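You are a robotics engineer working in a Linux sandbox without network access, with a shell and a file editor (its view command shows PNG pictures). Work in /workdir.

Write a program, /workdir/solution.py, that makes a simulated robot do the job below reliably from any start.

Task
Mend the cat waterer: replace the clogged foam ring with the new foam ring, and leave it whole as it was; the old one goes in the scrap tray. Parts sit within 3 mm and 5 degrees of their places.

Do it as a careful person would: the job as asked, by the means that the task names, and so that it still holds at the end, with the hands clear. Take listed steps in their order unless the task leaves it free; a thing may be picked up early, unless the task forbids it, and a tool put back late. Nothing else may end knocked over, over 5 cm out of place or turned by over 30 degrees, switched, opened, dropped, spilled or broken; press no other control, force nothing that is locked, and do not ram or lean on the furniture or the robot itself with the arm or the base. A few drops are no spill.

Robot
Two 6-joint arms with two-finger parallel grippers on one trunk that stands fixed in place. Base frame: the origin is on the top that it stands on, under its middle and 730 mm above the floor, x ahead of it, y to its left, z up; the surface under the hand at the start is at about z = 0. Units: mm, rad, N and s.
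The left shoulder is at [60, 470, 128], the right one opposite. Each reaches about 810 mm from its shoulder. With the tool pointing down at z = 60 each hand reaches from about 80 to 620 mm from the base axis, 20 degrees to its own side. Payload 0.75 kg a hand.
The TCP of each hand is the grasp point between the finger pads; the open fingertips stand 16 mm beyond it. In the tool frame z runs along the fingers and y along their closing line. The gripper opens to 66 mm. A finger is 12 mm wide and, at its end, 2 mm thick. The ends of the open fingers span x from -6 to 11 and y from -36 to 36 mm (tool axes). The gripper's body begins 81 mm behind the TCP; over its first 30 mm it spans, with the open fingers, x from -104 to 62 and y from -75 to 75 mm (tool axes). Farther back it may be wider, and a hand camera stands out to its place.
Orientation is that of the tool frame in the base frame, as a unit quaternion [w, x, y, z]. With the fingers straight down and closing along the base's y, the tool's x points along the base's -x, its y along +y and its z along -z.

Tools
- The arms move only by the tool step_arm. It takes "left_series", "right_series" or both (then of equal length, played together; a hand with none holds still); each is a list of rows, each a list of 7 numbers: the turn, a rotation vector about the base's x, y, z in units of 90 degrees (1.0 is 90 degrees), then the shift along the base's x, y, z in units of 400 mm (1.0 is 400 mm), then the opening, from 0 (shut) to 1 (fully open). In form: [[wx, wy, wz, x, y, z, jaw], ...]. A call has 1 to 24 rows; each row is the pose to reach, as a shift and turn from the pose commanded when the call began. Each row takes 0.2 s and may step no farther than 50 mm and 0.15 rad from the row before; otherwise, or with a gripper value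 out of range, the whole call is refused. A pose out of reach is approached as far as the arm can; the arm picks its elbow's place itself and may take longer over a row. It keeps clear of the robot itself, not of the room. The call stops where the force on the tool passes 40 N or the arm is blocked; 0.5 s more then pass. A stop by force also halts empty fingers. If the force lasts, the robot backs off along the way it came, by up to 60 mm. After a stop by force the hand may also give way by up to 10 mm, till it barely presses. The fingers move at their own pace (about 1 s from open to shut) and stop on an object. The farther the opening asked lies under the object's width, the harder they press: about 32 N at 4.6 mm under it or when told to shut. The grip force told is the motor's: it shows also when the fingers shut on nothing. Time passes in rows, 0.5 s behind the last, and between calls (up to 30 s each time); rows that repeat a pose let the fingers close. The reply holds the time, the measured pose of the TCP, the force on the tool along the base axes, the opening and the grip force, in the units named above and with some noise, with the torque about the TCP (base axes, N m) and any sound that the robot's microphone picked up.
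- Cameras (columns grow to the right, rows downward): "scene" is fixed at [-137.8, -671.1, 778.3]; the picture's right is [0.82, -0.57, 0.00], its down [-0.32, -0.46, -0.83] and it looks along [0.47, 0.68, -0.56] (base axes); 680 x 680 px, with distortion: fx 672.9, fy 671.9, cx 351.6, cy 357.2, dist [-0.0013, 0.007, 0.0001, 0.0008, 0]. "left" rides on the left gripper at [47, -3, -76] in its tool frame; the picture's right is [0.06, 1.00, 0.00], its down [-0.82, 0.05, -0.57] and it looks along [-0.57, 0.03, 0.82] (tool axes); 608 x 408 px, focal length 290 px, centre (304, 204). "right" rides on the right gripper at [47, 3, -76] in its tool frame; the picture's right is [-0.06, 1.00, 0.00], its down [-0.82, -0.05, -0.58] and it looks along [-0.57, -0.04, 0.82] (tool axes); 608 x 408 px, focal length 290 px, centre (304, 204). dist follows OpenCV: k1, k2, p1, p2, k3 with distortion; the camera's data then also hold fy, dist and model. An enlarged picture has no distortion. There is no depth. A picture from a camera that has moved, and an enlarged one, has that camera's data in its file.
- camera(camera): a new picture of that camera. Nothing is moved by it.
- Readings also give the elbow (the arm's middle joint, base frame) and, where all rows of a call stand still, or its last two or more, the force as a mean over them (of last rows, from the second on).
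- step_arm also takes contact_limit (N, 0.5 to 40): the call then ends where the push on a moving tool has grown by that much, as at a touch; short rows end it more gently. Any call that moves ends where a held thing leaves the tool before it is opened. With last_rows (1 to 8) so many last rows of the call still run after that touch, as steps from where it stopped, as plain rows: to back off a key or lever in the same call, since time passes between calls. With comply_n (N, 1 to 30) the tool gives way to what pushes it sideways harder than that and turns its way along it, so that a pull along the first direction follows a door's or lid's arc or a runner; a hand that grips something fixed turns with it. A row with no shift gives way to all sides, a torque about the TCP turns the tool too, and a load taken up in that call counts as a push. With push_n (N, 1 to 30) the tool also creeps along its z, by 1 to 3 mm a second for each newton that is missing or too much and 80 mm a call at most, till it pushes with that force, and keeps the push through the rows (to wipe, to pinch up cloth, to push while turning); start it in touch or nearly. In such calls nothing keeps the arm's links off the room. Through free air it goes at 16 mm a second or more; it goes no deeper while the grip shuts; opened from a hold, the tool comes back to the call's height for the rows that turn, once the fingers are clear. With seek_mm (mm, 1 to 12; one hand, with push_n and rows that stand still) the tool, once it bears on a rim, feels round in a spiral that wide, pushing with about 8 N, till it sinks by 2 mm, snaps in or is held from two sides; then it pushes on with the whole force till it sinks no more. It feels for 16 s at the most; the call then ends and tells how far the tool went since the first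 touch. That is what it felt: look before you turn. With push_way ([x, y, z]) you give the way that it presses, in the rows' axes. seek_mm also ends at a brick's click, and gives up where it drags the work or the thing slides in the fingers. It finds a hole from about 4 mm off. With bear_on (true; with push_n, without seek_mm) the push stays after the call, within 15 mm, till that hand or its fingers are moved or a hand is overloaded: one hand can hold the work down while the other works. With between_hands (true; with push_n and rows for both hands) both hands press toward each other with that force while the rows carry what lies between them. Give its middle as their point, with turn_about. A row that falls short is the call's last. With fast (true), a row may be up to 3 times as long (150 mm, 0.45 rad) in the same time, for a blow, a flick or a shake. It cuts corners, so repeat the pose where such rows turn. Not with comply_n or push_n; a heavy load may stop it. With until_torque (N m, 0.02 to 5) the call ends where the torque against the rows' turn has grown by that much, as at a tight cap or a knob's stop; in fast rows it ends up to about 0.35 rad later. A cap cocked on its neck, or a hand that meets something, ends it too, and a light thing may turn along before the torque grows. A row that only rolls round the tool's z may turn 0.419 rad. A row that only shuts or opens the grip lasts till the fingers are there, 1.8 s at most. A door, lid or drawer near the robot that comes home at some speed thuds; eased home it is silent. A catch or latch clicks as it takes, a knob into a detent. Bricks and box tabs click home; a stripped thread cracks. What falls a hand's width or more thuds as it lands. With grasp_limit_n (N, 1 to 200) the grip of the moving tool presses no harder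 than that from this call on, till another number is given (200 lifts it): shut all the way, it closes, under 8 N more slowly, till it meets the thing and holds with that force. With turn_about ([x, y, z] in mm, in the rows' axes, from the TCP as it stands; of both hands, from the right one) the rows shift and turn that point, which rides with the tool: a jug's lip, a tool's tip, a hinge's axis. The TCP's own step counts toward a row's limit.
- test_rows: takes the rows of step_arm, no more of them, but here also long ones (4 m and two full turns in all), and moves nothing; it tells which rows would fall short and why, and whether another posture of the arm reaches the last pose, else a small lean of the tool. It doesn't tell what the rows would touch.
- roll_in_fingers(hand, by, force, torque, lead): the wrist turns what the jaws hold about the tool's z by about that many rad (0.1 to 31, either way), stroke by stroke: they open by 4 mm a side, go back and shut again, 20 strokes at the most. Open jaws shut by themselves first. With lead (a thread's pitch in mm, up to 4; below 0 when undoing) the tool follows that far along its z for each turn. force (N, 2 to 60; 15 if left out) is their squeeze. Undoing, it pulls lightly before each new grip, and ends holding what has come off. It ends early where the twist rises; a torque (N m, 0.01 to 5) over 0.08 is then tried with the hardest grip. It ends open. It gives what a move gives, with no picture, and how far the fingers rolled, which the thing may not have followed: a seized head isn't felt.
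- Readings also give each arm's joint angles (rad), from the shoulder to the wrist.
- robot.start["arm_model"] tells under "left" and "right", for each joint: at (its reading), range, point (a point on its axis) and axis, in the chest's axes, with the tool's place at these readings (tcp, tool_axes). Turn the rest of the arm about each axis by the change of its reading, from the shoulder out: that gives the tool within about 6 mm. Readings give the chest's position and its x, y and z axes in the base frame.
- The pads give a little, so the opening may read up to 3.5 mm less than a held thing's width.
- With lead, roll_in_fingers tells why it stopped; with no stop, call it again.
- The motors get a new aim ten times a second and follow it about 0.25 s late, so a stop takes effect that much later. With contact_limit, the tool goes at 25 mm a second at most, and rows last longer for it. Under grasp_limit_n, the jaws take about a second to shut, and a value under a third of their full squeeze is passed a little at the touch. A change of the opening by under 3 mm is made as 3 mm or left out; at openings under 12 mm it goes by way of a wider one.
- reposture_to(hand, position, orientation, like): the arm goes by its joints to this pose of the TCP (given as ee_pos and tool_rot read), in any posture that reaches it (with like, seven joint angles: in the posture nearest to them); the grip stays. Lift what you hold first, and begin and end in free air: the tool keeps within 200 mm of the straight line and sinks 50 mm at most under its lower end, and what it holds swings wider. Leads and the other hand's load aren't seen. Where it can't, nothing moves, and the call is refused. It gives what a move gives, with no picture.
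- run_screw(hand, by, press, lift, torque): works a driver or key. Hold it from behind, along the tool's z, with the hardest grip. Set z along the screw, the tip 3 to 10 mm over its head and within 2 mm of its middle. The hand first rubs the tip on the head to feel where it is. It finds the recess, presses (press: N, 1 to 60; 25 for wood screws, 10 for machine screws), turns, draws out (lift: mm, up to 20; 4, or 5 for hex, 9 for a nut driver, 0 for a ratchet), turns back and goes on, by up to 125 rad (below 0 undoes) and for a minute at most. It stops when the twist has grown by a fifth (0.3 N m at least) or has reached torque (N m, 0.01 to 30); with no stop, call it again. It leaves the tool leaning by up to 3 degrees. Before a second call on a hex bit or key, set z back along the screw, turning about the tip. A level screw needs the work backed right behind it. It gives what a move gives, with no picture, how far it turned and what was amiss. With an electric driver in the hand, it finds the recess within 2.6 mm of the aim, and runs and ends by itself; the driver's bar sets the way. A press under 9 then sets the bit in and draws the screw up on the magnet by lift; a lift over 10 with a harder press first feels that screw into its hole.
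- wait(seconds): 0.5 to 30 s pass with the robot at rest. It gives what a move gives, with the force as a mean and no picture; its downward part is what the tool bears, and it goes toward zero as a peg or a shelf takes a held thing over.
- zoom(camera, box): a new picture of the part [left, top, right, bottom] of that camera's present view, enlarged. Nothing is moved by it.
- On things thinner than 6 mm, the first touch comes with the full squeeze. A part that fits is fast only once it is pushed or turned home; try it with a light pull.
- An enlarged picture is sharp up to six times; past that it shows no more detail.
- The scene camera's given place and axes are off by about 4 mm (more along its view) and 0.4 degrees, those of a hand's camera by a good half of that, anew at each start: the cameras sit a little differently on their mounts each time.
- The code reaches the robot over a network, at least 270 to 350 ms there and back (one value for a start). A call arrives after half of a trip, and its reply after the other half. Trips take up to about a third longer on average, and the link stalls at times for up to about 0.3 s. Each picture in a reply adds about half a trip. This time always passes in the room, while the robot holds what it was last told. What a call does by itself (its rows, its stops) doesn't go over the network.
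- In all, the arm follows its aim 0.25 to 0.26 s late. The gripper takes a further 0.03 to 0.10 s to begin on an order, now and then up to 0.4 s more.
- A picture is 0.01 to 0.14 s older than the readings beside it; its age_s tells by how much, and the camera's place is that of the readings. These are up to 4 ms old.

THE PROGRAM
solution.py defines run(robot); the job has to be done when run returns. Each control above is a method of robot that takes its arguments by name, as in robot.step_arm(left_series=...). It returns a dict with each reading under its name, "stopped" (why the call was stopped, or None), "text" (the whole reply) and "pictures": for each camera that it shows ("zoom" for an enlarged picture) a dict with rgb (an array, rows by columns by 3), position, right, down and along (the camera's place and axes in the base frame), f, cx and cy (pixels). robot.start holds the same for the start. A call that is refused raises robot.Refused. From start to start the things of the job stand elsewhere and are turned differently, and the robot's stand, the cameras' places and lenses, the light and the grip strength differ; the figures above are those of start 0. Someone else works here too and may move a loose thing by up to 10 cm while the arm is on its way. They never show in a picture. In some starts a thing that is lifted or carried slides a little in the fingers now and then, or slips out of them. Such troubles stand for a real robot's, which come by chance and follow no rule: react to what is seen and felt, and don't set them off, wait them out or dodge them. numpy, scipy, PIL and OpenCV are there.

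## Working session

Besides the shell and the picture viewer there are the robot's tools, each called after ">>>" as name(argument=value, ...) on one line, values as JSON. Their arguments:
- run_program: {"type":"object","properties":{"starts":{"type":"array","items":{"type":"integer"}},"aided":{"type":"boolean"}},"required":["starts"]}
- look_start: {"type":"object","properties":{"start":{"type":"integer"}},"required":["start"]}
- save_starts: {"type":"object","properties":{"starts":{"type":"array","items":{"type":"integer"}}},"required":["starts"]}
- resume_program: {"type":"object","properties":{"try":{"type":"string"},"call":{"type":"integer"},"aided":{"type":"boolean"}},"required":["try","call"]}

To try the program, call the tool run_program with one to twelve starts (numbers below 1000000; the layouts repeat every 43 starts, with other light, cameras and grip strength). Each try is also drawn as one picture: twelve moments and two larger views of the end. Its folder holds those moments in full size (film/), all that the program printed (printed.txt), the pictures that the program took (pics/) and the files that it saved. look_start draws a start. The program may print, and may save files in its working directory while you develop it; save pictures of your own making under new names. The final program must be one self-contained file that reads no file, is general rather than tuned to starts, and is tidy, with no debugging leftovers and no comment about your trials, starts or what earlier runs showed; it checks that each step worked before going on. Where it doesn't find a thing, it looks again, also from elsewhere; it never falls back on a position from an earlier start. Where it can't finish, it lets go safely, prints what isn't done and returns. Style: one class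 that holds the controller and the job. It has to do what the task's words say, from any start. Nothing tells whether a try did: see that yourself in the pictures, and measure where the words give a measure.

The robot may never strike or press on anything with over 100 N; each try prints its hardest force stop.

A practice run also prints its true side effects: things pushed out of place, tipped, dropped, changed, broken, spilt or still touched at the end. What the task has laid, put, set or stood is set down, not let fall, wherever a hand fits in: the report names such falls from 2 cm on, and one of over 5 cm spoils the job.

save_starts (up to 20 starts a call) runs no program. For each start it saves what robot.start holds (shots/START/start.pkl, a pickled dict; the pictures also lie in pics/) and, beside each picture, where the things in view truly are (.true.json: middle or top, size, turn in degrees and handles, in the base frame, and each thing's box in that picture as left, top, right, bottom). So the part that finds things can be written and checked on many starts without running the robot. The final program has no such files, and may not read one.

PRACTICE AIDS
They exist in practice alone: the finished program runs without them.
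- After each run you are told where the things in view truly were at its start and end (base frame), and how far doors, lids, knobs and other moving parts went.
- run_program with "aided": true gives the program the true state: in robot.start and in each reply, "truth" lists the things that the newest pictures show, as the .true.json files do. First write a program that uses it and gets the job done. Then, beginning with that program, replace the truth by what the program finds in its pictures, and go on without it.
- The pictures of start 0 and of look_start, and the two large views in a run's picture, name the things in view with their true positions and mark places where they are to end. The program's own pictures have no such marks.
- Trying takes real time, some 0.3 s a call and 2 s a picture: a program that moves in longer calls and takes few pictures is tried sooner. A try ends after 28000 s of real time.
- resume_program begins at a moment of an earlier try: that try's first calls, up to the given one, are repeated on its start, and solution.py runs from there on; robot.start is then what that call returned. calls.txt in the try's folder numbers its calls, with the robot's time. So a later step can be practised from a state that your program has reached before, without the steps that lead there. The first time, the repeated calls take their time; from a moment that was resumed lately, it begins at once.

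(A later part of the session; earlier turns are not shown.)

```bash
cd /workdir && sed -n 1,430p src/e_job.py
```

```text
# ---------------------------------------------------------------- the controller and the job

BOARD = 9.0                                             # height of the project board's top
UPRIGHT = 14 * DEG                                      # a part that leans more has fallen over
MOST_LEAN = 55 * DEG                                    # a low hand that leans more comes too near the bench
POST = 25.0                                             # radius of the robot's post, which stands at the origin
HOVER = 1.5                                             # a loose disc is let go this high: pressed down, it would shift
LIGHT, FIRM = 1, 200                                    # limits of the grip on foam and on the other parts, N
GOOD = 0.40                                             # a fit counts if the picture bears out this share of it
SURE = 0.55                                             # the same, for a part that is not where it should be
LEVEL = [9, 9, 3, 0.7 * DEG, 0.7 * DEG, 8 * DEG]        # how far off the pose of a standing thing may be
ROUGHLY = [9, 9, 12, 2.8 * DEG, 2.8 * DEG, 8 * DEG]     # the same, seen from an arm that isn't calibrated
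TIPPED = [9, 9, 12, 5 * DEG, 5 * DEG, 8 * DEG]          # that of a thing that rests on an edge
FALLEN = [9, 9, 9, 12 * DEG, 12 * DEG, 12 * DEG]        # that of a thing that has fallen over
NEARLY = [2, 2, 2, DEG, DEG, 2 * DEG]                   # that of a thing found in other views
IN_HAND = [6, 2, 5, 1.5 * DEG, 4 * DEG, 8 * DEG]        # and that of a thing between the fingers
FLOOR_X, FLOOR_Y = np.arange(0, 560, 5.0), np.arange(-200, 700, 5.0)


class WatererRepair:
    """Controls both arms and mends the waterer. A try at one step that has to be begun anew raises
    InterruptedError; what ends the job raises RuntimeError."""

    def __init__(self, robot):
        self.robot, self.sounds = robot, ""
        self.left, self.right = self.arms = [make_arm(name, robot.start) for name in ("left", "right")]
        self.read(robot.start)
        for arm in self.arms:
            arm.aim, arm.rest = arm.q, arm.pose
        self.parts = list(make_parts())
        self.basin, self.pump, self.old_ring, self.new_ring = self.parts[:4]
        self.riser, self.tray, self.carbon, self.lid, self.flower = self.parts[4:]
        self.stack = [part for part in self.parts if part is not self.new_ring]
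        self.push_fits, self.discs = [self.pump, self.riser, self.flower], [self.tray, self.carbon, self.lid]
        self.scrap = self.clutter = self.bearing = None
        self.retrying, self.failed_poses = False, []

    # ------------------------------------------------------------ moving

    def read(self, reply):
        self.sounds += "".join(told for told in reply.get("text", "").splitlines() if told.startswith("heard"))
        for arm in self.arms if "left_ee_pos" in reply else ():
            arm.q = solve(arm, told_pose(reply, arm.name), np.array(reply[arm.name + "_joint angles"])[JOINTS])
            arm.pose = forward(arm, arm.q + arm.skew)[0]
            arm.gap, arm.force = reply[arm.name + "_finger_gap"], np.array(reply[arm.name + "_force"])

    def send(self, arm, aims, **options):
        """Plays joint aims as rows of step_arm, and lets the arm come to rest. Tells why it was stopped, if it was."""
        queue = [arm.aim]
        for aim in aims + aims[-1:] * 2:
            step = between(forward(arm, queue[-1])[0], forward(arm, aim)[0])
            queue += list(np.linspace(queue[-1], aim, int(max(norm(step[:3]) / 45, norm(step[3:]) / 0.13)) + 2)[1:])
        for first in range(0, len(queue) - 1, 24):
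            chunk = queue[first:first + 25]
            poses = [forward(arm, aim)[0] for aim in chunk]
            steps = [between(poses[0], pose) for pose in poses[1:]]
            rows = [np.r_[step[3:] / (np.pi / 2), step[:3] / 400, arm.jaw].tolist() for step in steps]
            reply = self.robot.step_arm(**{arm.name + "_series": rows}, **options)
            self.read(reply)
            stopped, short = reply["stopped"], "out of reach" in reply["text"]
            arm.aim = arm.q if stopped or short else chunk[-1]
            for other in self.arms:
                if f"({other.name} hand)" in (stopped or ""):
                    other.aim = other.q
            if short:
                arm.stuck = True
                raise InterruptedError(f"The {arm.name} hand fell short of its aim")
            if stopped:
                break
        if arm.holds and "left the tool" in (stopped or ""):
            self.read(self.robot.wait(seconds=1.5))     # if it has, the fingers shut
        if arm.holds and arm.gap < arm.gripped - (14 if arm.holds.soft else 7):
            self.note_slip(arm)
        return stopped

    def note_slip(self, arm):
        """Takes it that what the hand held stands below it, in the waterer or on the bench."""
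        part, arm.holds = arm.holds, None
        part.pose = stood(part, arm.pose @ arm.held, BOARD)
        if norm(between(part.pose, self.basin.pose)[:2]) < 20:
            part.pose = self.basin.pose
            self.stack += [part] * (part not in self.stack)
        raise InterruptedError(f"The {part.name} slipped from the fingers")

    def move(self, arm, *goals, step=30, **options):
        """Leads the tool straight through these poses, step mm a row. Tells why it was stopped, if it was."""
        poses = [arm.pose]
        for goal in goals:
            start, way = poses[-1], between(poses[-1], goal)
            count = int(np.ceil(max(norm(way[:3]) / step, norm(way[3:]) / 0.09) - 1e-6))
            poses += [moved(start, way[:3] * i / count, way[3:] * i / count) for i in range(1, count + 1)]
        before, (aims, way) = arm.q, plan(arm, poses[1:] or poses)
        stopped = self.send(arm, aims, **options)
        if not stopped:
            anchor(arm, before, way)
        return stopped

    def travel(self, arm, goal, level=BOARD + 180, step=30):
        """Takes the tool to a pose: up to a safe level, across and down. A wide turn goes by the wrist's middle, and
        so does a hand that leans far with its load."""
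        way, route = between(arm.pose, goal), []
        if norm(way[:2]) > 20 or norm(way[3:]) > 30 * DEG:
            route = [within_reach(arm, at_height(pose, max(level, pose[2, 3]))) for pose in (arm.pose, goal)]
        leans = arm.holds and min(tilt(arm.pose), tilt(goal)) < 140 * DEG
        if route and (leans or norm(way[3:]) > 100 * DEG or abs(roll(arm, goal) - roll(arm, arm.pose)) > np.pi):
            route.insert(1, at_ease(arm, (route[0] + route[1])[:3, 3] / 2))
        if self.move(arm, *route, goal, step=step):
            raise InterruptedError(f"The {arm.name} hand met something on its way")

    def rise(self, arm, level, pose=None):
        """Raises the tool to a level, over this pose or else over the one that it has."""
        pose = arm.pose if pose is None else pose
        self.move(arm, within_reach(arm, at_height(pose, max(level, pose[2, 3]))), step=10)

    def settle(self, arm, goal, within=1.0, **options):
        for _ in range(4):
            miss = between(arm.pose, goal)
            if norm(miss[:2]) < within and abs(miss[2]) < 3 * within and norm(miss[3:]) < within * DEG:
                return
            self.move(arm, goal, step=8, **options)

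    def lower(self, arm, goal, beyond, limit=6, slack=2.0):
        """Lowers the tool to a pose, or a little beyond, till it touches. Gives the height left above the pose."""
        for _ in range(4):
            before = arm.pose[2, 3]
            stopped = self.move(arm, moved(goal, (0, 0, -beyond)), step=3.5, contact_limit=limit)
            if arm.pose[2, 3] < goal[2, 3] + slack or stopped and arm.pose[2, 3] > before - 1:
                break
        return arm.pose[2, 3] - goal[2, 3]

    def load(self, arm, rest, force):
        """Bends the soft arm from the joint angles rest so that the tool pulls up, or presses down, with this force."""
        bend, band = forward(arm, rest)[1][2] * force / STIFFNESS, play(arm, rest)
        return self.send(arm, list(np.linspace(arm.aim, rest + bend + np.clip(3 * bend, -band, band), 5)[1:]))

    def bear(self, arm, force):
        """Shifts the aim till a tool that is held fast reads this downward push, and none to the side."""
        for _ in range(3):
            excess = arm.force - [0, 0, force]
            if norm(excess) > 4:
                self.send(arm, [arm.aim + 0.6 * (excess @ forward(arm, arm.q)[1][:3]) / STIFFNESS])

    def set_jaw(self, arm, gap, **options):
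        arm.jaw = min(1.0, gap / 66)
        self.send(arm, [arm.aim], **options)

    # ------------------------------------------------------------ seeing

    def picture(self, camera):
        reply = self.robot.camera(camera=camera)
        self.read(reply)
        return make_view(reply["pictures"][camera])

    def look(self, arm, masked=True):
        """A view from a hand's camera, in true base axes and with the fingers masked."""
        view = self.picture(arm.name)
        arm.q = solve(arm, view.pose @ inv(arm.camera), arm.q)      # the arm settles a little after its last reading
        arm.pose = forward(arm, arm.q + arm.skew)[0]
        view.pose = arm.pose @ frame(arm.mount) @ arm.camera
        for side in (-1, 1) if masked else ():
            hull = cv2.convexHull(project(view, placed(arm.pose, finger(side, arm.gap, 75))).round().astype(np.int32))
            cv2.fillConvexPoly(view.free, hull, 0)
            cv2.polylines(view.free, [hull], True, 0, 8)
        return view

    def align_camera(self, arm):
        """Works out from the fingertips in its picture where the camera sits on its mount."""
        view = self.look(arm, masked=False)
        seen, quality = locate(view, fingertips(arm.gap), arm.pose, 8, [4, 4, 9, 1e-4, 1e-4, 1e-4])
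        if quality > GOOD:
            arm.mount = arm.mount + between(seen, arm.pose)[:3] @ arm.pose[:3, :3]
        return quality > GOOD

    def beside(self, part, reach=np.inf):
        """The solids and poses of the other parts within reach of one."""
        return [(other.solids, other.pose) for other in self.parts if other is not part and other.pose is not None
                and norm(other.pose[:2, 3] - part.pose[:2, 3]) < reach]

    def note_waterer(self, pose):
        for part in self.stack:
            part.pose = pose

    def sight_waterer(self, view, reach):
        """Finds the waterer in a view, within reach of where it was, and notes its pose. Tells whether it was there."""
        core = [member for member in self.stack if member in (self.basin, self.pump, self.riser)]
        shape = joined(self.stack if len(core) > 1 else core)       # without the pump, a ring may stand anywhere
        whole, quality = locate(view, shape, frame(self.basin.pose[:3, 3]), reach, LEVEL)
        if self.riser not in self.stack:                            # a pump that was torn loose may be off its place
            core = [self.basin]
        spread = [2, 2, 0.3, 0.1 * DEG, 0.1 * DEG, 0.1 * DEG] if self.lid in self.stack else LEVEL
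        others = [(member.solids, whole) for member in self.stack if member not in core]
        pose, alone = refine([view], joined(core), whole, spread, others, (4, 3, 2, 1.5))
        found = quality > GOOD or alone > GOOD and len(core) == 1
        if found:
            self.note_waterer(whole)
            self.basin.pose = pose
        return found

    def sight(self, view, part, reach):
        """Finds a part in a view, within reach of where it was, and notes its pose. Tells whether it was there."""
        guesses, least = [part.pose], GOOD if reach < 50 or part in self.stack else SURE
        if part in self.stack and self.sight_waterer(view, reach):
            if part is self.basin:
                return True
            seat, reach = frame(part.pose[:3, 3]), 40 if self.stack == [self.basin, part] else 3
            guesses = [seat] + [guess for guess in guesses if guess[2, 3] > seat[2, 3] + 4]     # it may be caught above
        elif part in self.stack:        # what lies under it may be askew
            reach, least = 15, SURE
        fits = [locate_loose(view, part, guess, reach, LEVEL if tilt(guess) < UPRIGHT else FALLEN,
                             self.beside(part, 60)) for guess in guesses]
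        pose, quality = max(fits, key=lambda fit: fit[1])
        covered = part not in self.stack and shown(view, part, pose, self.beside(part)) < 0.4 * shown(view, part, pose)
        if quality <= least or covered:
            return False
        part.pose = pose
        return True

    def sight_fallen(self, arm, views, part):
        """Searches these views for a part that has fallen on the bench, or on or into the waterer, and takes a closer
        look where it seems to be. Tells whether it was there."""
        if part is self.basin or part in self.stack[:-1]:
            return False
        place, centre = placed(part.pose, np.array([0, 0, part.grip])), self.basin.pose[:3, 3]
        places = [(np.r_[place[:2], BOARD - 3], 225)]
        if norm((place - centre)[:2]) < 160:
            floors = (70,) if self.tray in self.stack and part is not self.tray else (6, 35, 65)
            places += [(centre + [0, 0, floor], 80) for floor in floors]
        before = part.pose, self.stack
        self.stack = [other for other in self.stack if other is not part]
        for pose in locate_fallen(views, part, places, [other for other in self.parts if other is not part]):
            part.pose = pose
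            self.travel(arm, self.above(part, 70, 20, arm=arm))
            if self.sight(self.look(arm), part, 15):
                return True
        part.pose, self.stack = before
        return False

    def clearance(self, pose, gap, but):
        """How near the hand at this pose comes to the scrap tray and to all parts but one."""
        points, least = placed(pose, hand_points(gap)), np.inf
        for solids, place in self.beside(but) + [([(0, 75, 0, 5)], self.scrap)] * (self.scrap is not None):
            x, y, z = placed(inv(place), points).T
            for r0, r1, z0, z1 in solids:
                least = min(least, np.max([r0 - np.hypot(x, y), np.hypot(x, y) - r1, z - z1, z0 - 20 - z], 0).min())
        return least

    def room(self, pose, part):
        """How near the hand comes to other things and to the robot's post when it grips a part at this pose."""
        to_post = norm(placed(pose, hand_points(66))[:, :2], axis=1).min() - POST
        return min(to_post, self.clearance(pose, part.opening, part))

    def roomiest(self, arm, poses, part):
        """Of these poses of the hand at a part, the first that has room enough and has not failed, or else the best."""
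        def merit(pose):
            failures = sum(norm(between(pose, grip) / [9, 9, 9, 0.2, 0.2, 0.2]) < 1 for grip in self.failed_poses)
            return attains(arm, pose), round(min(12, self.room(pose, part))) - 15 * failures
        return max(poses, key=merit)

    def above(self, part, rise, back=0.0, aside=0.0, arm=None):
        """A pose of the tool over the grip on a part, from which its camera sees the part. It looks along x, or from
        the side of its shoulder where the robot's post is in the way."""
        arm, grip = arm or self.left, placed(part.pose, np.array([0, 0, part.grip]))
        ahead = outward(arm, grip) if grip[0] - back < 80 and abs(grip[1]) < 160 else 0.0
        pos = placed(frame(grip, (0, 0, ahead)), np.array([-back, aside, rise]))
        yaw = ahead + np.arctan2(-aside, back)
        if part in self.stack:
            pos[2] = max(pos[2], part.pose[2, 3] + self.stack[-1].top + 25)
        while part not in self.stack and self.clearance(hand_pose(pos, yaw), 66, part) < 10:
            pos[2] += 10
        return within_reach(arm, hand_pose(pos, yaw))

    def find(self, arm, part):
        """Looks for a part where it was, then from other places and at any slant, then all over the bench."""
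        for lost in False, True:
            if lost and part in self.stack:
                self.note_waterer(self.discover(joined(self.stack), 0, 0.3))
            elif lost:
                part.pose = self.discover(part, part.foot, GOOD)
            views = []
            for rise, back, aside in (90, 40, 0), (170, 70, 0), (150, 70, 80), (150, 70, -80), (190, 170, 0):
                self.travel(arm, self.above(part, rise, back, aside, arm))
                views.append(self.look(arm))
                if self.sight(views[-1], part, 15) or self.sight(views[-1], part, 135):
                    return
            if self.sight_fallen(arm, views, part):
                return
        raise RuntimeError(f"the {part.name} was not found")

    def discover_scrap_tray(self, views=()):
        for view in itertools.chain(views, self.overviews()):
            pose = locate_scrap_tray(view)
            if pose is not None:
                return pose
        raise RuntimeError("the scrap tray was not found")

    def find_scrap_tray(self):
        """Looks down on the scrap tray where it was, then from other places, then all over the bench."""
        for back, aside in (60, 0), (170, 0), (130, 120), (130, -120):
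            self.travel(self.left, within_reach(self.left, hand_pose(self.scrap[:3, 3] + [-back, aside, 250])))
            pose = locate_scrap_tray(self.look(self.left))
            if pose is not None:
                break
        self.scrap = self.discover_scrap_tray() if pose is None else pose

    def calibrate(self, arm, stations, doubt):
        """Looks at the waterer from these poses relative to it, and works out the offsets of the arm's joints.
        Gives the views, in the corrected axes."""
        views, sights, place, aligned = [], [], np.r_[self.basin.pose[:2, 3], BOARD], False
        for station in stations:
            self.travel(arm, moved(station, self.basin.pose[:3, 3]))
            aligned = aligned or self.align_camera(arm)
            view = self.look(arm)
            views.append((view, arm.q))
            guess = frame(self.basin.pose[:3, 3])
            pose, quality = locate(view, joined(self.stack), guess, 45 if sights else 135, ROUGHLY)
            if quality > GOOD and aligned:
                if not sights and norm(pose[:2, 3] - place[:2]) > 45:       # it has been moved
                    place, doubt = np.r_[pose[:2, 3], BOARD], 30
                sights.append((arm.q, inv(arm.pose) @ pose))
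                arm.skew, found = fit_skew(arm, sights, place, [doubt, doubt, 0.5])
                arm.pose = forward(arm, arm.q + arm.skew)[0]
                if arm is self.left:
                    self.note_waterer(frame(found))
        if len(sights) < 2:
            raise InterruptedError(f"The {arm.name} hand's camera did not see the waterer well")
        for view, q in views:
            view.pose = forward(arm, q + arm.skew)[0] @ frame(arm.mount) @ arm.camera
        return [view for view, _ in views]

    def overviews(self):
        """Views of the whole bench: from the scene camera, with the arms out of its way, then from the left hand."""
        for arm in self.arms:
            if norm(between(arm.pose, arm.rest)[:3]) > 40:
                self.travel(arm, arm.rest)
        yield self.picture("scene")
        for x, y in (250, 250), (220, 100), (250, 450), (110, 200), (380, 330):
            self.travel(self.left, hand_pose((x, y, 330)))
            yield self.look(self.left)

    def discover(self, shape, foot, least):
        """Searches the whole bench for a standing thing."""
        for view in self.overviews():
            spread = LEVEL if view.f > 400 else ROUGHLY
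            pose, quality = locate(view, shape, frame((280, 130, BOARD - foot)), 400, spread)
            if quality > least:
                return pose
        raise RuntimeError(f"the {shape.name} was not found")

    def survey(self):
        """Finds the things, calibrates both arms on the waterer and maps where the bench is bare."""
        self.note_waterer(frame(self.discover(joined(self.stack), 0, 0.25)[:3, 3]))
        self.new_ring.pose = self.discover(self.new_ring, self.new_ring.foot, GOOD)
        views = self.calibrate(self.left, [hand_pose((-80, 20, 250)), hand_pose((-40, 210, 320)),
                                           hand_pose((-290, 50, 340)), hand_pose((-30, 0, 180))], 8)
        self.scrap = self.discover_scrap_tray(views[1:])
        self.clutter = map_clutter(views, self.basin.pose)
        self.make_way_for(self.right)
        self.calibrate(self.right, [hand_pose((-70, -190, 230), 70 * DEG, 10 * DEG),
                                    hand_pose((-60, -130, 170), 65 * DEG, 30 * DEG)], 1)
        self.make_way_for(self.left)

    def make_way_for(self, arm):
        """Takes the other hand to where it waits."""
        if arm is self.left:
            other, goal = self.right, hand_pose((-50, -330, 230), 85 * DEG, 30 * DEG)
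        else:
            other, goal = self.left, hand_pose((-80, 150, 300))
        other.jaw, goal = 1.0, moved(goal, self.basin.pose[:3, 3])
        if norm(between(other.pose, goal)[:3]) > 40:
            self.travel(other, goal)

    # ------------------------------------------------------------ handling

    def free_spots(self, part, arms):
        """Bare places for a part that these arms reach, the best first. They leave room for the bigger parts that
        are still to come off."""
        spots = grid(FLOOR_X, FLOOR_Y)
        taken = [(other.pose[:2, 3], other.room) for other in self.parts
                 if other is self.basin or other not in self.stack + [part] and other.pose is not None]
        taken += [(self.scrap[:2, 3], 70), (np.zeros(2), 70)] + [(arm.points[0, :2], 110) for arm in self.arms]
        ranges = np.array([norm(spots - arm.points[0, :2], axis=1) for arm in arms])
        usable = (ranges.max(0) < REACH) & (ranges.min(0) > 200)
        later = [other for other in self.stack[1:] if other.room > part.room and self.old_ring in self.stack]
        for each in sorted(later, key=lambda other: -other.room) + [part]:
            room = np.min([norm(spots - place, axis=1) - size for place, size in taken], axis=0) - each.room
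            rough = (around(self.clutter, each.room) + 2 * around(self.clutter, 25)).ravel()
            cost = rough + 5 * np.maximum(0, 18 - room) + 0.2 * norm(spots - taken[0][0], axis=1)
            cost = np.where(usable & (room > 0), cost, 1e6 - 20 * room + 1e6 * ~usable)
            taken.append((spots[cost.argmin()], each.room))
        best = []
        for spot in spots[cost.argsort()[:np.sum(cost < cost.min() + 80)]]:
            best += [spot] * all(norm(spot - other) > 40 for other in best)
        return [frame((*spot, BOARD - part.foot)) for spot in best]

    def grip_on(self, arm, part):
        """The tool's pose on a part: along its axis if it stands, leaning out if it stands far off, and across it
        if it has fallen over."""
        beyond = distance(arm, part.pose) - REACH
        if tilt(part.pose) < UPRIGHT and beyond > 15:
            point, lean = placed(part.pose, np.array([0, 0, part.grip])), np.arcsin(min(0.6, beyond / HAND))
            grips = [hand_pose(point, outward(arm, point) + yaw * DEG, lean) for yaw in (0, 20, -20, 40, -40)]
        elif tilt(part.pose) < UPRIGHT:
            yaws = part.twist + np.radians([0] if part in self.stack else [0, -45, 45, -90, 90, -135, 135, -180])
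            yaws = [yaw for yaw in yaws if abs(yaw + heading(part.pose)) < 115 * DEG]
            grips = [part.pose @ hand_pose((0, 0, part.grip), yaw) for yaw in yaws]
        else:
            heights = [min(part.grip, part.top - (14 if part.soft else 8))] + [90, 72, 56] * (part is self.riser)
            points = placed(part.pose, np.outer(heights, [0, 0, 1]))
            points[:, 2] = np.maximum(points[:, 2], lowest(part, part.pose) + 20)
            ahead = outward(arm, points[0])
            yaw = ahead + np.clip(wrapped(np.arctan2(part.pose[1, 2], part.pose[0, 2]) - ahead), -MOST_ROLL, MOST_ROLL)
            leans = np.clip(MOST_LEAN - tilt(part.pose), -35 * DEG, 0), 0
            grips = [hand_pose(point, yaw, lean) for lean in leans for point in points]
        return self.roomiest(arm, [grip @ frame((-PAD, 0, 0)) for grip in grips], part)

    def hold_down(self):
        """Bears down on the waterer with the right hand's shut fingers: on the steel top, else on the basin's rim."""
        arm, centre = self.right, self.basin.pose[:3, 3]
        radius, height, back = (37, 73.5, 0) if self.lid in self.stack else (80, 69.5, 14)
        yaw = outward(arm, centre) + 25 * DEG       # a straight wrist would lock
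        goal = frame(centre, (0, 0, yaw)) @ hand_pose((-radius, 0, height), 0, 66 * DEG)
        goal = goal @ frame((-PAD - 4.6 - 0.19 * back, 0, back - 16))
        self.set_jaw(arm, 0, grasp_limit_n=FIRM)
        self.move(arm, moved(goal, (-60 * np.cos(yaw), -60 * np.sin(yaw), 70)), moved(goal, (0, 0, 30)))
        self.settle(arm, moved(goal, (0, 0, 14)), 2)
        if abs(self.lower(arm, goal, 10, slack=5)) > 7:
            raise InterruptedError("The right hand did not come to rest on the waterer")
        self.bearing = arm.q
        self.bear_down()
```

```bash
cd /workdir && sed -n 431,860p src/e_job.py
```

```text
    def bear_down(self):
        force = 28 if self.lid in self.stack else 24
        self.load(self.right, self.bearing, 10 - force)
        self.bear(self.right, force)

    def let_up(self):
        if self.bearing is not None:
            rest, self.bearing = self.bearing, None
            self.load(self.right, rest, 0)
            self.move(self.right, moved(self.right.pose, (0, 0, 20)), step=5)
            self.make_way_for(self.left)

    def pull_loose(self, part):
        """Pulls harder and harder till the hand rises, and checks that the part has come along."""
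        arm, rest, start = self.left, self.left.q, self.left.pose[2, 3]
        for force in range(6, 43, 6):
            self.load(arm, rest, force)
            if arm.pose[2, 3] > start + 14:
                break
            if self.right.force[2] < 12:        # a jolt has made the other hand give way
                self.bear_down()
        if arm.pose[2, 3] < start + 14 or not self.gauge(arm):
            self.bear(arm, 0)
            self.release(arm)
            raise InterruptedError(f"The {part.name} did not come loose")

    def unseen(self, arm):
        """How far the pump may hang below the part in the hand: the riser tube can draw it out, and hides it."""
        return self.riser.foot - self.pump.foot if arm.holds is self.riser else 0

    def note_pump(self):
        """From now on, takes the riser tube and the pump on it as one part."""
        both = joined([self.pump, self.riser])
        vars(self.riser).update(edges=both.edges, solids=both.solids, walls=both.walls, foot=self.pump.foot)
        self.stack.remove(self.pump)
        self.parts.remove(self.pump)

    def clear_level(self, arm, *goals):
        """The height of the tool at which what it holds passes over everything, turned as it is or as at a goal."""
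        hangs = max(pose[2, 3] - lowest(arm.holds, pose @ arm.held) for pose in (arm.pose, *goals))
        tops = [placed(part.pose, np.array([0, 0, part.top]))[2] for part in self.parts if part is not arm.holds]
        return max(BOARD + 85, *tops) + 15 + hangs + self.unseen(arm) / 2

    def close_on(self, arm, part):
        """Looks at a part again from right above, and shuts the fingers on it. Gives the pose of the grip."""
        for _ in range(3):
            before, grip = part.pose, self.grip_on(arm, part)
            hover = at_height(grip, self.above(part, 45)[2, 3])
            self.travel(arm, hover, max(arm.pose[2, 3], hover[2, 3]))
            if not self.sight(self.look(arm), part, 15):
                part.pose = before
                if len(self.failed_poses) < 2:      # else it only shows badly from here
                    raise InterruptedError(f"The {part.name} is no longer where it was")
            if norm(between(before, part.pose)[:3]) < 5:
                break
        goal, arm.jaw = self.grip_on(arm, part), part.opening / 66
        self.settle(arm, at_height(goal, hover[2, 3] - 16), 1.5)
        if self.lower(arm, goal, 0, limit=8) > 3:
            raise InterruptedError(f"The fingers met something on their way round the {part.name}")
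        self.settle(arm, goal, 1.3)
        self.set_jaw(arm, 0, grasp_limit_n=LIGHT if part.soft else FIRM)
        if not -6 < part.width - arm.gap < (0.6 * part.width if part.soft or tilt(part.pose) > UPRIGHT else 6):
            raise InterruptedError(f"The grip on the {part.name} failed")
        arm.holds, arm.held, arm.gripped = part, inv(arm.pose) @ part.pose, arm.gap
        return goal

    def unstack(self, part):
        """Notes that a part leaves the waterer, and how it is to be turned there. A pull can jolt the discs round,
        so they go by the flower: in the whole waterer, a petal, a slot and a spoke are in line."""
        self.stack.remove(part)
        part.heading = heading(part.pose) - askew(part)
        for disc in self.discs if part is self.flower else ():
            disc.heading = part.heading + 90 * DEG

    def seat_of(self, part):
        return self.basin.pose @ frame(turn=(0, 0, (part.heading or 0) - heading(self.basin.pose)))

    def grasp(self, arm, part):
        """Grips a part that has just been found, and lifts it clear."""
        fast = part in self.stack and part in self.push_fits
        if fast:
            self.hold_down()
        try:
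            goal = self.close_on(arm, part)
        except InterruptedError:
            self.failed_poses.append(self.grip_on(arm, part))
            raise
        if fast:
            self.pull_loose(part)
        if part in self.stack:
            self.unstack(part)
            if self.riser in self.stack and tilt(part.pose) > 4 * DEG:      # a cocked disc would drag the tube along
                goal = at_height(self.seat_of(part) @ inv(arm.held), arm.pose[2, 3] + 5)
                self.move(arm, goal, step=2, contact_limit=10)
        self.rise(arm, self.clear_level(arm), moved(goal, (0, 0, 25)))
        self.let_up()

    def is_hemmed_in(self, arm, part):
        """Whether a part lies on its side outside the waterer, where the fingers don't get round it."""
        grip = self.grip_on(arm, part)
        outside = norm(between(grip, self.basin.pose)[:2]) > self.basin.room - 5
        tight = self.room(grip, part) < 2 or not attains(arm, grip) or len(self.failed_poses) == 2
        return tilt(part.pose) > 50 * DEG and outside and tight

    def draw_clear(self, arm, part):
        """Pinches the thick end of a lying part lengthwise, and draws it toward where it is easy to grip."""
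        thick = placed(part.pose, np.array([0, 0, (part.foot + (42 if part is self.riser else part.top)) / 2]))
        yaws = np.arctan2(part.pose[1, 2], part.pose[0, 2]) + np.radians([90, -90])
        pinches = [leaned_out(arm, hand_pose(thick + [0, 0, 18], yaw)) @ frame((-PAD, 0, -12)) for yaw in yaws]
        pinch, grip = self.roomiest(arm, pinches, part), self.grip_on(arm, part)

        def merit(way):
            room = min(15, self.room(moved(grip, way), part)) + min(15, self.room(moved(pinch, way / 2), part))
            return room - abs(distance(arm, moved(grip, way)) - (FOLD + REACH) / 2) / 5
        way = max(circles((50, 0))[::5, :3], key=merit)
        self.travel(arm, within_reach(arm, moved(pinch, (0, 0, 65))))
        self.settle(arm, moved(pinch, (0, 0, 45)), 1.5)
        self.lower(arm, pinch, 0, limit=8)
        self.set_jaw(arm, 0, grasp_limit_n=LIGHT if part.soft else FIRM)
        self.move(arm, moved(arm.pose, way / 2 + [0, 0, 6]), moved(pinch, way), step=5, contact_limit=10)
        part.pose = moved(part.pose, between(pinch, arm.pose)[:3] * [1, 1, 0])
        self.set_jaw(arm, 66)
        self.rise(arm, BOARD + 130)

    def nearest(self, part, margin=0.0):
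        """The left arm if it reaches a part with the fingers down and this margin, else the nearer one."""
        grip = part.pose @ frame((0, 0, part.grip))
        limit = max(REACH + 15, distance(self.right, grip))
        return self.left if distance(self.left, grip) + margin <= limit else self.right

    def take(self, part):
        """Finds a part, stands it up or brings it nearer if need be, and lifts it with the left hand."""
        draws = 0
        for _ in range(8):
            arm = self.nearest(part)
            arm.jaw = 1.0
            self.make_way_for(arm)
            self.find(arm, part)
            if arm is not self.nearest(part, -10 if arm is self.left else 10):      # the two cameras differ a little
                continue
            if draws < 2 and self.is_hemmed_in(arm, part):
                self.draw_clear(arm, part)
                draws += 1
                continue
            self.grasp(arm, part)
            if tilt(part.pose) > UPRIGHT:
                print(f"The {part.name} had fallen over.")
            elif arm is self.left and distance(arm, part.pose) <= REACH + 15:
                return
            self.put_aside(arm)
        raise InterruptedError(f"The {part.name} does not stand within reach")

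    def gauge(self, arm):
        """Measures how the part sits between the fingers."""
        shape = squashed(arm.holds, arm.gap, arm.held[1, :3]) if arm.holds.soft else arm.holds
        pose, quality = locate_loose(self.look(arm), shape, arm.pose @ arm.held, 8, IN_HAND)
        if quality > GOOD:
            arm.held = inv(arm.pose) @ pose
        return quality > GOOD

    def release(self, arm):
        """Opens the fingers and draws them straight up, clear of the part."""
        part, arm.holds = arm.holds, None
        part.pose = arm.pose @ arm.held
        self.set_jaw(arm, part.opening)
        self.rise(arm, self.above(part, 55)[2, 3])
        arm.jaw = 1.0

    def set_down(self, arm, spot):
        """Lowers the part in the hand to this pose till it touches, lets go, and looks where it has come to rest."""
        part, unseen, goal = arm.holds, self.unseen(arm), spot @ inv(arm.held)
        self.travel(arm, moved(goal, (0, 0, 30 + unseen)), self.clear_level(arm, goal), step=25)
        self.gauge(arm)
        goal = spot @ inv(arm.held)
        self.move(arm, moved(goal, (0, 0, 9 + unseen)), step=5)
        left = self.lower(arm, goal, 7 if part.soft else 18, slack=4)      # a foam ring's touch is too soft to feel
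        if unseen and left > unseen - 16:
            self.note_pump()
        elif left > 12:
            self.clutter[cell(goal)] += 500
            raise InterruptedError(f"Something lies under the {part.name}")
        self.release(arm)
        if tilt(part.pose) > UPRIGHT:
            part.pose = stood(part, part.pose, lowest(part, part.pose))
        if tilt(spot) > DEG or not self.sight(self.look(arm), part, 15):
            self.find(arm, part)

    def stand_at(self, arm, spot):
        """Stands the part in the hand on a spot, turned as it is or as leaves the hand room."""
        turns = heading(arm.pose @ arm.held) + np.radians([0, 30, -30, 60, -60])
        hands = [spot @ frame(turn=(0, 0, turn)) @ inv(arm.held) for turn in turns]
        self.set_down(arm, self.roomiest(arm, hands, arm.holds) @ arm.held)

    def put_aside(self, arm):
        """Stands the part in the hand on a free spot. One that is held aslant goes where the leaning hand has room,
        and as nearly upright as the wrist can turn it."""
        part, spots = arm.holds, self.free_spots(arm.holds, [self.left, arm])
        lean, height = np.arctan2(-arm.held[0, 2], -arm.held[2, 2]), inv(arm.held)[2, 3] - part.foot
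        if abs(lean) < UPRIGHT:
            return self.stand_at(arm, spots[0])
        lean, hands = min(lean, MOST_LEAN + (20 * DEG if height > 45 else 0)), []
        for spot, yaw in itertools.product(spots, np.radians([30, -30, 60, -60, 90, -90])):
            place = np.r_[spot[:2, 3], BOARD]
            hand = hand_pose(place, outward(arm, place) + yaw, lean)
            hands.append(resting(part, hand @ arm.held, place) @ inv(arm.held))
        rough = around(self.clutter, 80)
        hands.sort(key=lambda hand: sum(rough[cell(hand @ frame((0, 0, z)))] for z in (-210, -160, -110, 80)))
        self.failed_poses.append(self.roomiest(arm, hands, part))
        self.set_down(arm, self.failed_poses[-1] @ arm.held)
        if tilt(part.pose) < UPRIGHT:
            self.failed_poses.pop()

    def push_home(self, most):
        """Presses down harder and harder, till a snap is heard, the fingers slide or the push reaches most."""
        arm, rest, start = self.left, self.left.q, self.left.pose[2, 3]
        for force in range(5, 51, 5):
            if "snap" in self.sounds or arm.pose[2, 3] < start - 8 or arm.force[2] > most:
                break
            if self.load(arm, rest, -force):
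                break
        self.bear(arm, 0)

    def press(self, part):
        """Presses a part onto its seat with the fingertips on its top, and looks where it then lies."""
        arm = self.left
        top = frame((0, 0, part.top))
        off = between(self.basin.pose @ top, part.pose @ top)[:3] * [1, 1, 0]
        goal = moved(self.basin.pose @ top @ hand_pose((PAD, 0, 16)), off)
        arm.jaw = 0.0 if part in self.push_fits else (part.width - 10) / 66
        self.travel(arm, moved(goal, (0, 0, 35)))
        self.settle(arm, moved(goal, (0, 0, 25)), 1.5)
        self.lower(arm, goal, 4)
        if part in self.push_fits:
            self.push_home(31)
        self.move(arm, moved(goal, (0, 0, 40)), step=10)
        arm.jaw = 1.0
        self.find(arm, part)

    def offset(self, part):
        """The way from the place of a part's middle in the waterer to where that was last seen."""
        middle = frame((0, 0, (part.foot + part.top) / 2))
        return between(self.basin.pose @ middle, part.pose @ middle)[:3]

    def sits(self, part, within=2.6):
        """Whether a part was last seen level on its seat, and this near to the waterer's axis."""
        off = self.offset(part)
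        return norm(off[:2]) < within and off[2] < 2.6 and tilt(inv(self.basin.pose) @ part.pose) < 3 * DEG

    def leave_in(self, part):
        """Lets go of a part in the waterer, and looks where it lies."""
        self.stack.append(part)
        self.release(self.left)
        self.find(self.left, part)

    def centre(self, disc):
        """Lifts a loose disc that is shifted or turned just off its seat, and sets it down anew."""
        arm, aim = self.left, np.array([0, 0, HOVER])
        for _ in range(3):
            if not self.sits(disc, 5) or self.sits(disc, 1.7) and abs(askew(disc)) < 3 * DEG:
                return
            aim[:2] -= self.offset(disc)[:2] / 3
            self.close_on(arm, disc)
            self.unstack(disc)
            self.move(arm, moved(arm.pose, (0, 0, 3)), step=2, contact_limit=10)
            self.gauge(arm)
            self.settle(arm, moved(self.seat_of(disc), aim) @ inv(arm.held), 0.6, contact_limit=10)
            self.leave_in(disc)

    def insert(self, seat, again):
        """Lowers the part in the hand onto its seat. Tells whether it got there without catching."""
        arm, part = self.left, self.left.holds
        entry = (122 if self.riser in self.stack else 51) + 7 - part.foot
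        self.travel(arm, moved(seat @ inv(arm.held), (0, 0, entry + 20)), self.clear_level(arm), step=25)
        if not self.gauge(arm) and again:
            raise InterruptedError(f"The {part.name} has tipped in the fingers")
        goal = seat @ inv(arm.held)
        self.settle(arm, moved(goal, (0, 0, entry + 12)), 0.7)
        for height in entry + 6, entry:     # this takes up the joints' play
            self.move(arm, moved(goal, (0, 0, height)), step=3.5)
        self.sounds = ""
        if self.pump not in self.stack and self.riser not in self.stack:        # nothing leads it to the axis
            if self.lower(arm, moved(goal, (0, 0, 12)), 0) > 5:
                return False
            goal = self.seat_of(part) @ inv(arm.held)
            self.settle(arm, moved(goal, (0, 0, 8)), 0.7, contact_limit=10)
        if part in self.push_fits or part.soft:
            return self.lower(arm, goal, 6, slack=4) < 8
        if self.lower(arm, moved(goal, (0, 0, 2.5)), 0) > 2.5:
            return False
        self.settle(arm, moved(goal, (0, 0, HOVER)), 0.6, contact_limit=10)
        return True

    def put_in(self, part):
        """Puts the part in the hand in its place in the waterer, and checks that it sits there."""
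        seat = self.seat_of(part)
        if part in (self.carbon, self.lid):
            seat = moved(seat, between(seat, self.stack[-1].pose)[:3] * [0.3, 0.3, 0])
        if part is self.riser and self.pump not in self.stack:      # the pump has to pass through the ring
            seat = moved(seat, between(seat, self.new_ring.pose)[:3] * [1, 1, 0])
        nudges = (0, 0, 0), (0, 0, 0), (-1, 0.7, 0), (0, -1.2, 0), (1, 0.7, 0)
        if not any(self.insert(moved(seat, nudge), count > 0) for count, nudge in enumerate(nudges)):
            raise InterruptedError(f"The {part.name} catches above its place")
        if part in self.push_fits:
            self.push_home(25)
        self.leave_in(part)
        for pressed in False, True:
            if part in self.discs:
                self.centre(part)
            if self.sits(part) and (part not in self.push_fits or "snap" in self.sounds):
                return
            if not pressed:
                self.press(part)
        raise InterruptedError(f"The {part.name} is not in its place")

    # ------------------------------------------------------------ the job

    def take_off(self, part):
        if self.left.holds is None:
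            self.take(part)
        self.put_aside(self.left)

    def is_scrapped(self):
        return self.old_ring not in self.stack and norm(between(self.old_ring.pose, self.scrap)[:2]) < 30

    def scrap_old_ring(self):
        if self.left.holds:
            self.put_aside(self.left)
        self.find_scrap_tray()
        self.take(self.old_ring)
        self.stand_at(self.left, at_height(self.scrap, BOARD + 4 - self.old_ring.foot))
        self.find_scrap_tray()
        if not self.is_scrapped():
            raise InterruptedError("The clogged foam ring is not in the scrap tray")

    def put_on(self, part):
        for arm in self.arms:
            if arm.holds:
                self.put_aside(arm)
        if norm(between(part.pose, self.basin.pose)[:2]) < self.basin.room:
            self.take_off(part)
        if part in (self.pump, self.new_ring) or self.retrying:
            self.make_way_for(self.left)
            self.find(self.left, self.stack[-1])
        self.take(part)
        self.put_in(part)
        if abs(askew(part)) > 4.5 * DEG and not self.retrying:
            raise InterruptedError(f"The {part.name} has turned on its seat")

    def seat_pump(self):
        """The pull on the riser tube can tear the pump loose too, with a third pop. It is then fitted anew."""
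        if self.pump in self.stack and self.sounds.count("pop") < 3:
            self.find(self.left, self.pump)
            if self.sits(self.pump):
                return
        if self.pump in self.parts:
            self.put_on(self.pump)

    def withdraw(self):
        """Opens the empty hands and raises both, so that a step can begin anew."""
        for arm in self.arms:
            if arm is self.right and self.bearing is not None:
                self.let_up()
                continue
            if not arm.holds:
                self.set_jaw(arm, arm.gap + 20)
            with contextlib.suppress(InterruptedError):
                self.rise(arm, self.clear_level(arm) if arm.holds else BOARD + 180)
            arm.jaw = arm.jaw if arm.holds else 1.0
            if arm.stuck:       # the way back from a joint's end is found by the joints
                goal = solve(arm, at_ease(arm, np.r_[arm.pose[:2, 3], BOARD + 230]), np.r_[arm.q[0], arm.zero[1:5], 0])
                self.send(arm, list(np.linspace(arm.aim, goal, 20)[1:]))
                arm.stuck = False

    def attempt(self, step, *parts):
        self.failed_poses = []
        for count in range(6):
            self.retrying = count > 0
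            try:
                if self.retrying:
                    self.withdraw()
                return step(*parts)
            except (InterruptedError, self.robot.Refused) as trouble:
                print(f"{trouble}.")
        raise RuntimeError("a step failed again and again")

    def go_to_rest(self):
        for arm in self.arms:
            if arm.holds:
                self.put_aside(arm)
            self.travel(arm, arm.rest)

    def give_up(self):
        """Lets go of what the hands hold, on a free spot or else right below them, and raises them."""
        for arm in self.arms:
            with contextlib.suppress(RuntimeError, InterruptedError, self.robot.Refused):
                self.withdraw()
                if arm.holds:
                    self.put_aside(arm)
            with contextlib.suppress(InterruptedError, self.robot.Refused):
                if arm.holds:
                    self.lower(arm, at_height(arm.pose, BOARD), 0)
                    self.release(arm)
        with contextlib.suppress(RuntimeError):
            self.attempt(self.go_to_rest)

    def mend(self):
        above_ring = [self.riser, *self.discs, self.flower]
        steps = [("find the things", self.survey)]
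        steps += [(f"take off the {part.name}", self.take_off, part) for part in reversed(above_ring)]
        steps += [("put the clogged foam ring in the scrap tray", self.scrap_old_ring)]
        steps += [("see that the pump sits", self.seat_pump)]
        steps += [(f"put on the {part.name}", self.put_on, part) for part in [self.new_ring] + above_ring]
        steps += [("take the hands clear", self.go_to_rest)]
        try:
            while steps:
                self.attempt(*steps[0][1:])
                steps.pop(0)
            print("The waterer is mended.")
        except RuntimeError as reason:
            print(f"Stopped, since {reason}. Not done:", "; ".join(step[0] for step in steps) + ".")
            self.give_up()


def run(robot):
    WatererRepair(robot).mend()
```

```bash
cd /workdir && grep -n "not in its\|fallen\|slipped\|failed" runs/082_start149/trace.txt runs/082_start153/trace.txt | cut -c1-200; grep -n "insert" runs/082_start149/trace.txt | head -3 | cut -c1-200
```

```text
runs/082_start149/trace.txt:234:170   locate_fallen new foam ring [(array([344.3, 151.5,  49.3]), 44)] None
runs/082_start149/trace.txt:235:171 L put_on/put_in/leave_in/find/sight_fallen/travel/move [314.4 154.3 124. ] F [0.09, -0.35, 1.62] gap 65.7 0.0 
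runs/082_start149/trace.txt:244:!! The new foam ring is not in its place.
runs/082_start149/trace.txt:258:!! The new foam ring had fallen over.
runs/082_start149/trace.txt:296:!! The new foam ring slipped from the fingers.
runs/082_start153/trace.txt:275:!! The grip on the carbon filter failed.
176:148 L put_on/put_in/insert/travel/move [360.2 152.  115.1] F [0.4, -0.7, 1.12] gap 44.1 3.0 
178:150 L put_on/put_in/insert/settle/move [361.  149.9 107.1] F [0.46, -0.42, 1.24] gap 44.1 2.9 
179:151 L put_on/put_in/insert/settle/move [360.2 152.8 106.5] F [-1.23, 0.93, -0.67] gap 44.1 3.0 
```

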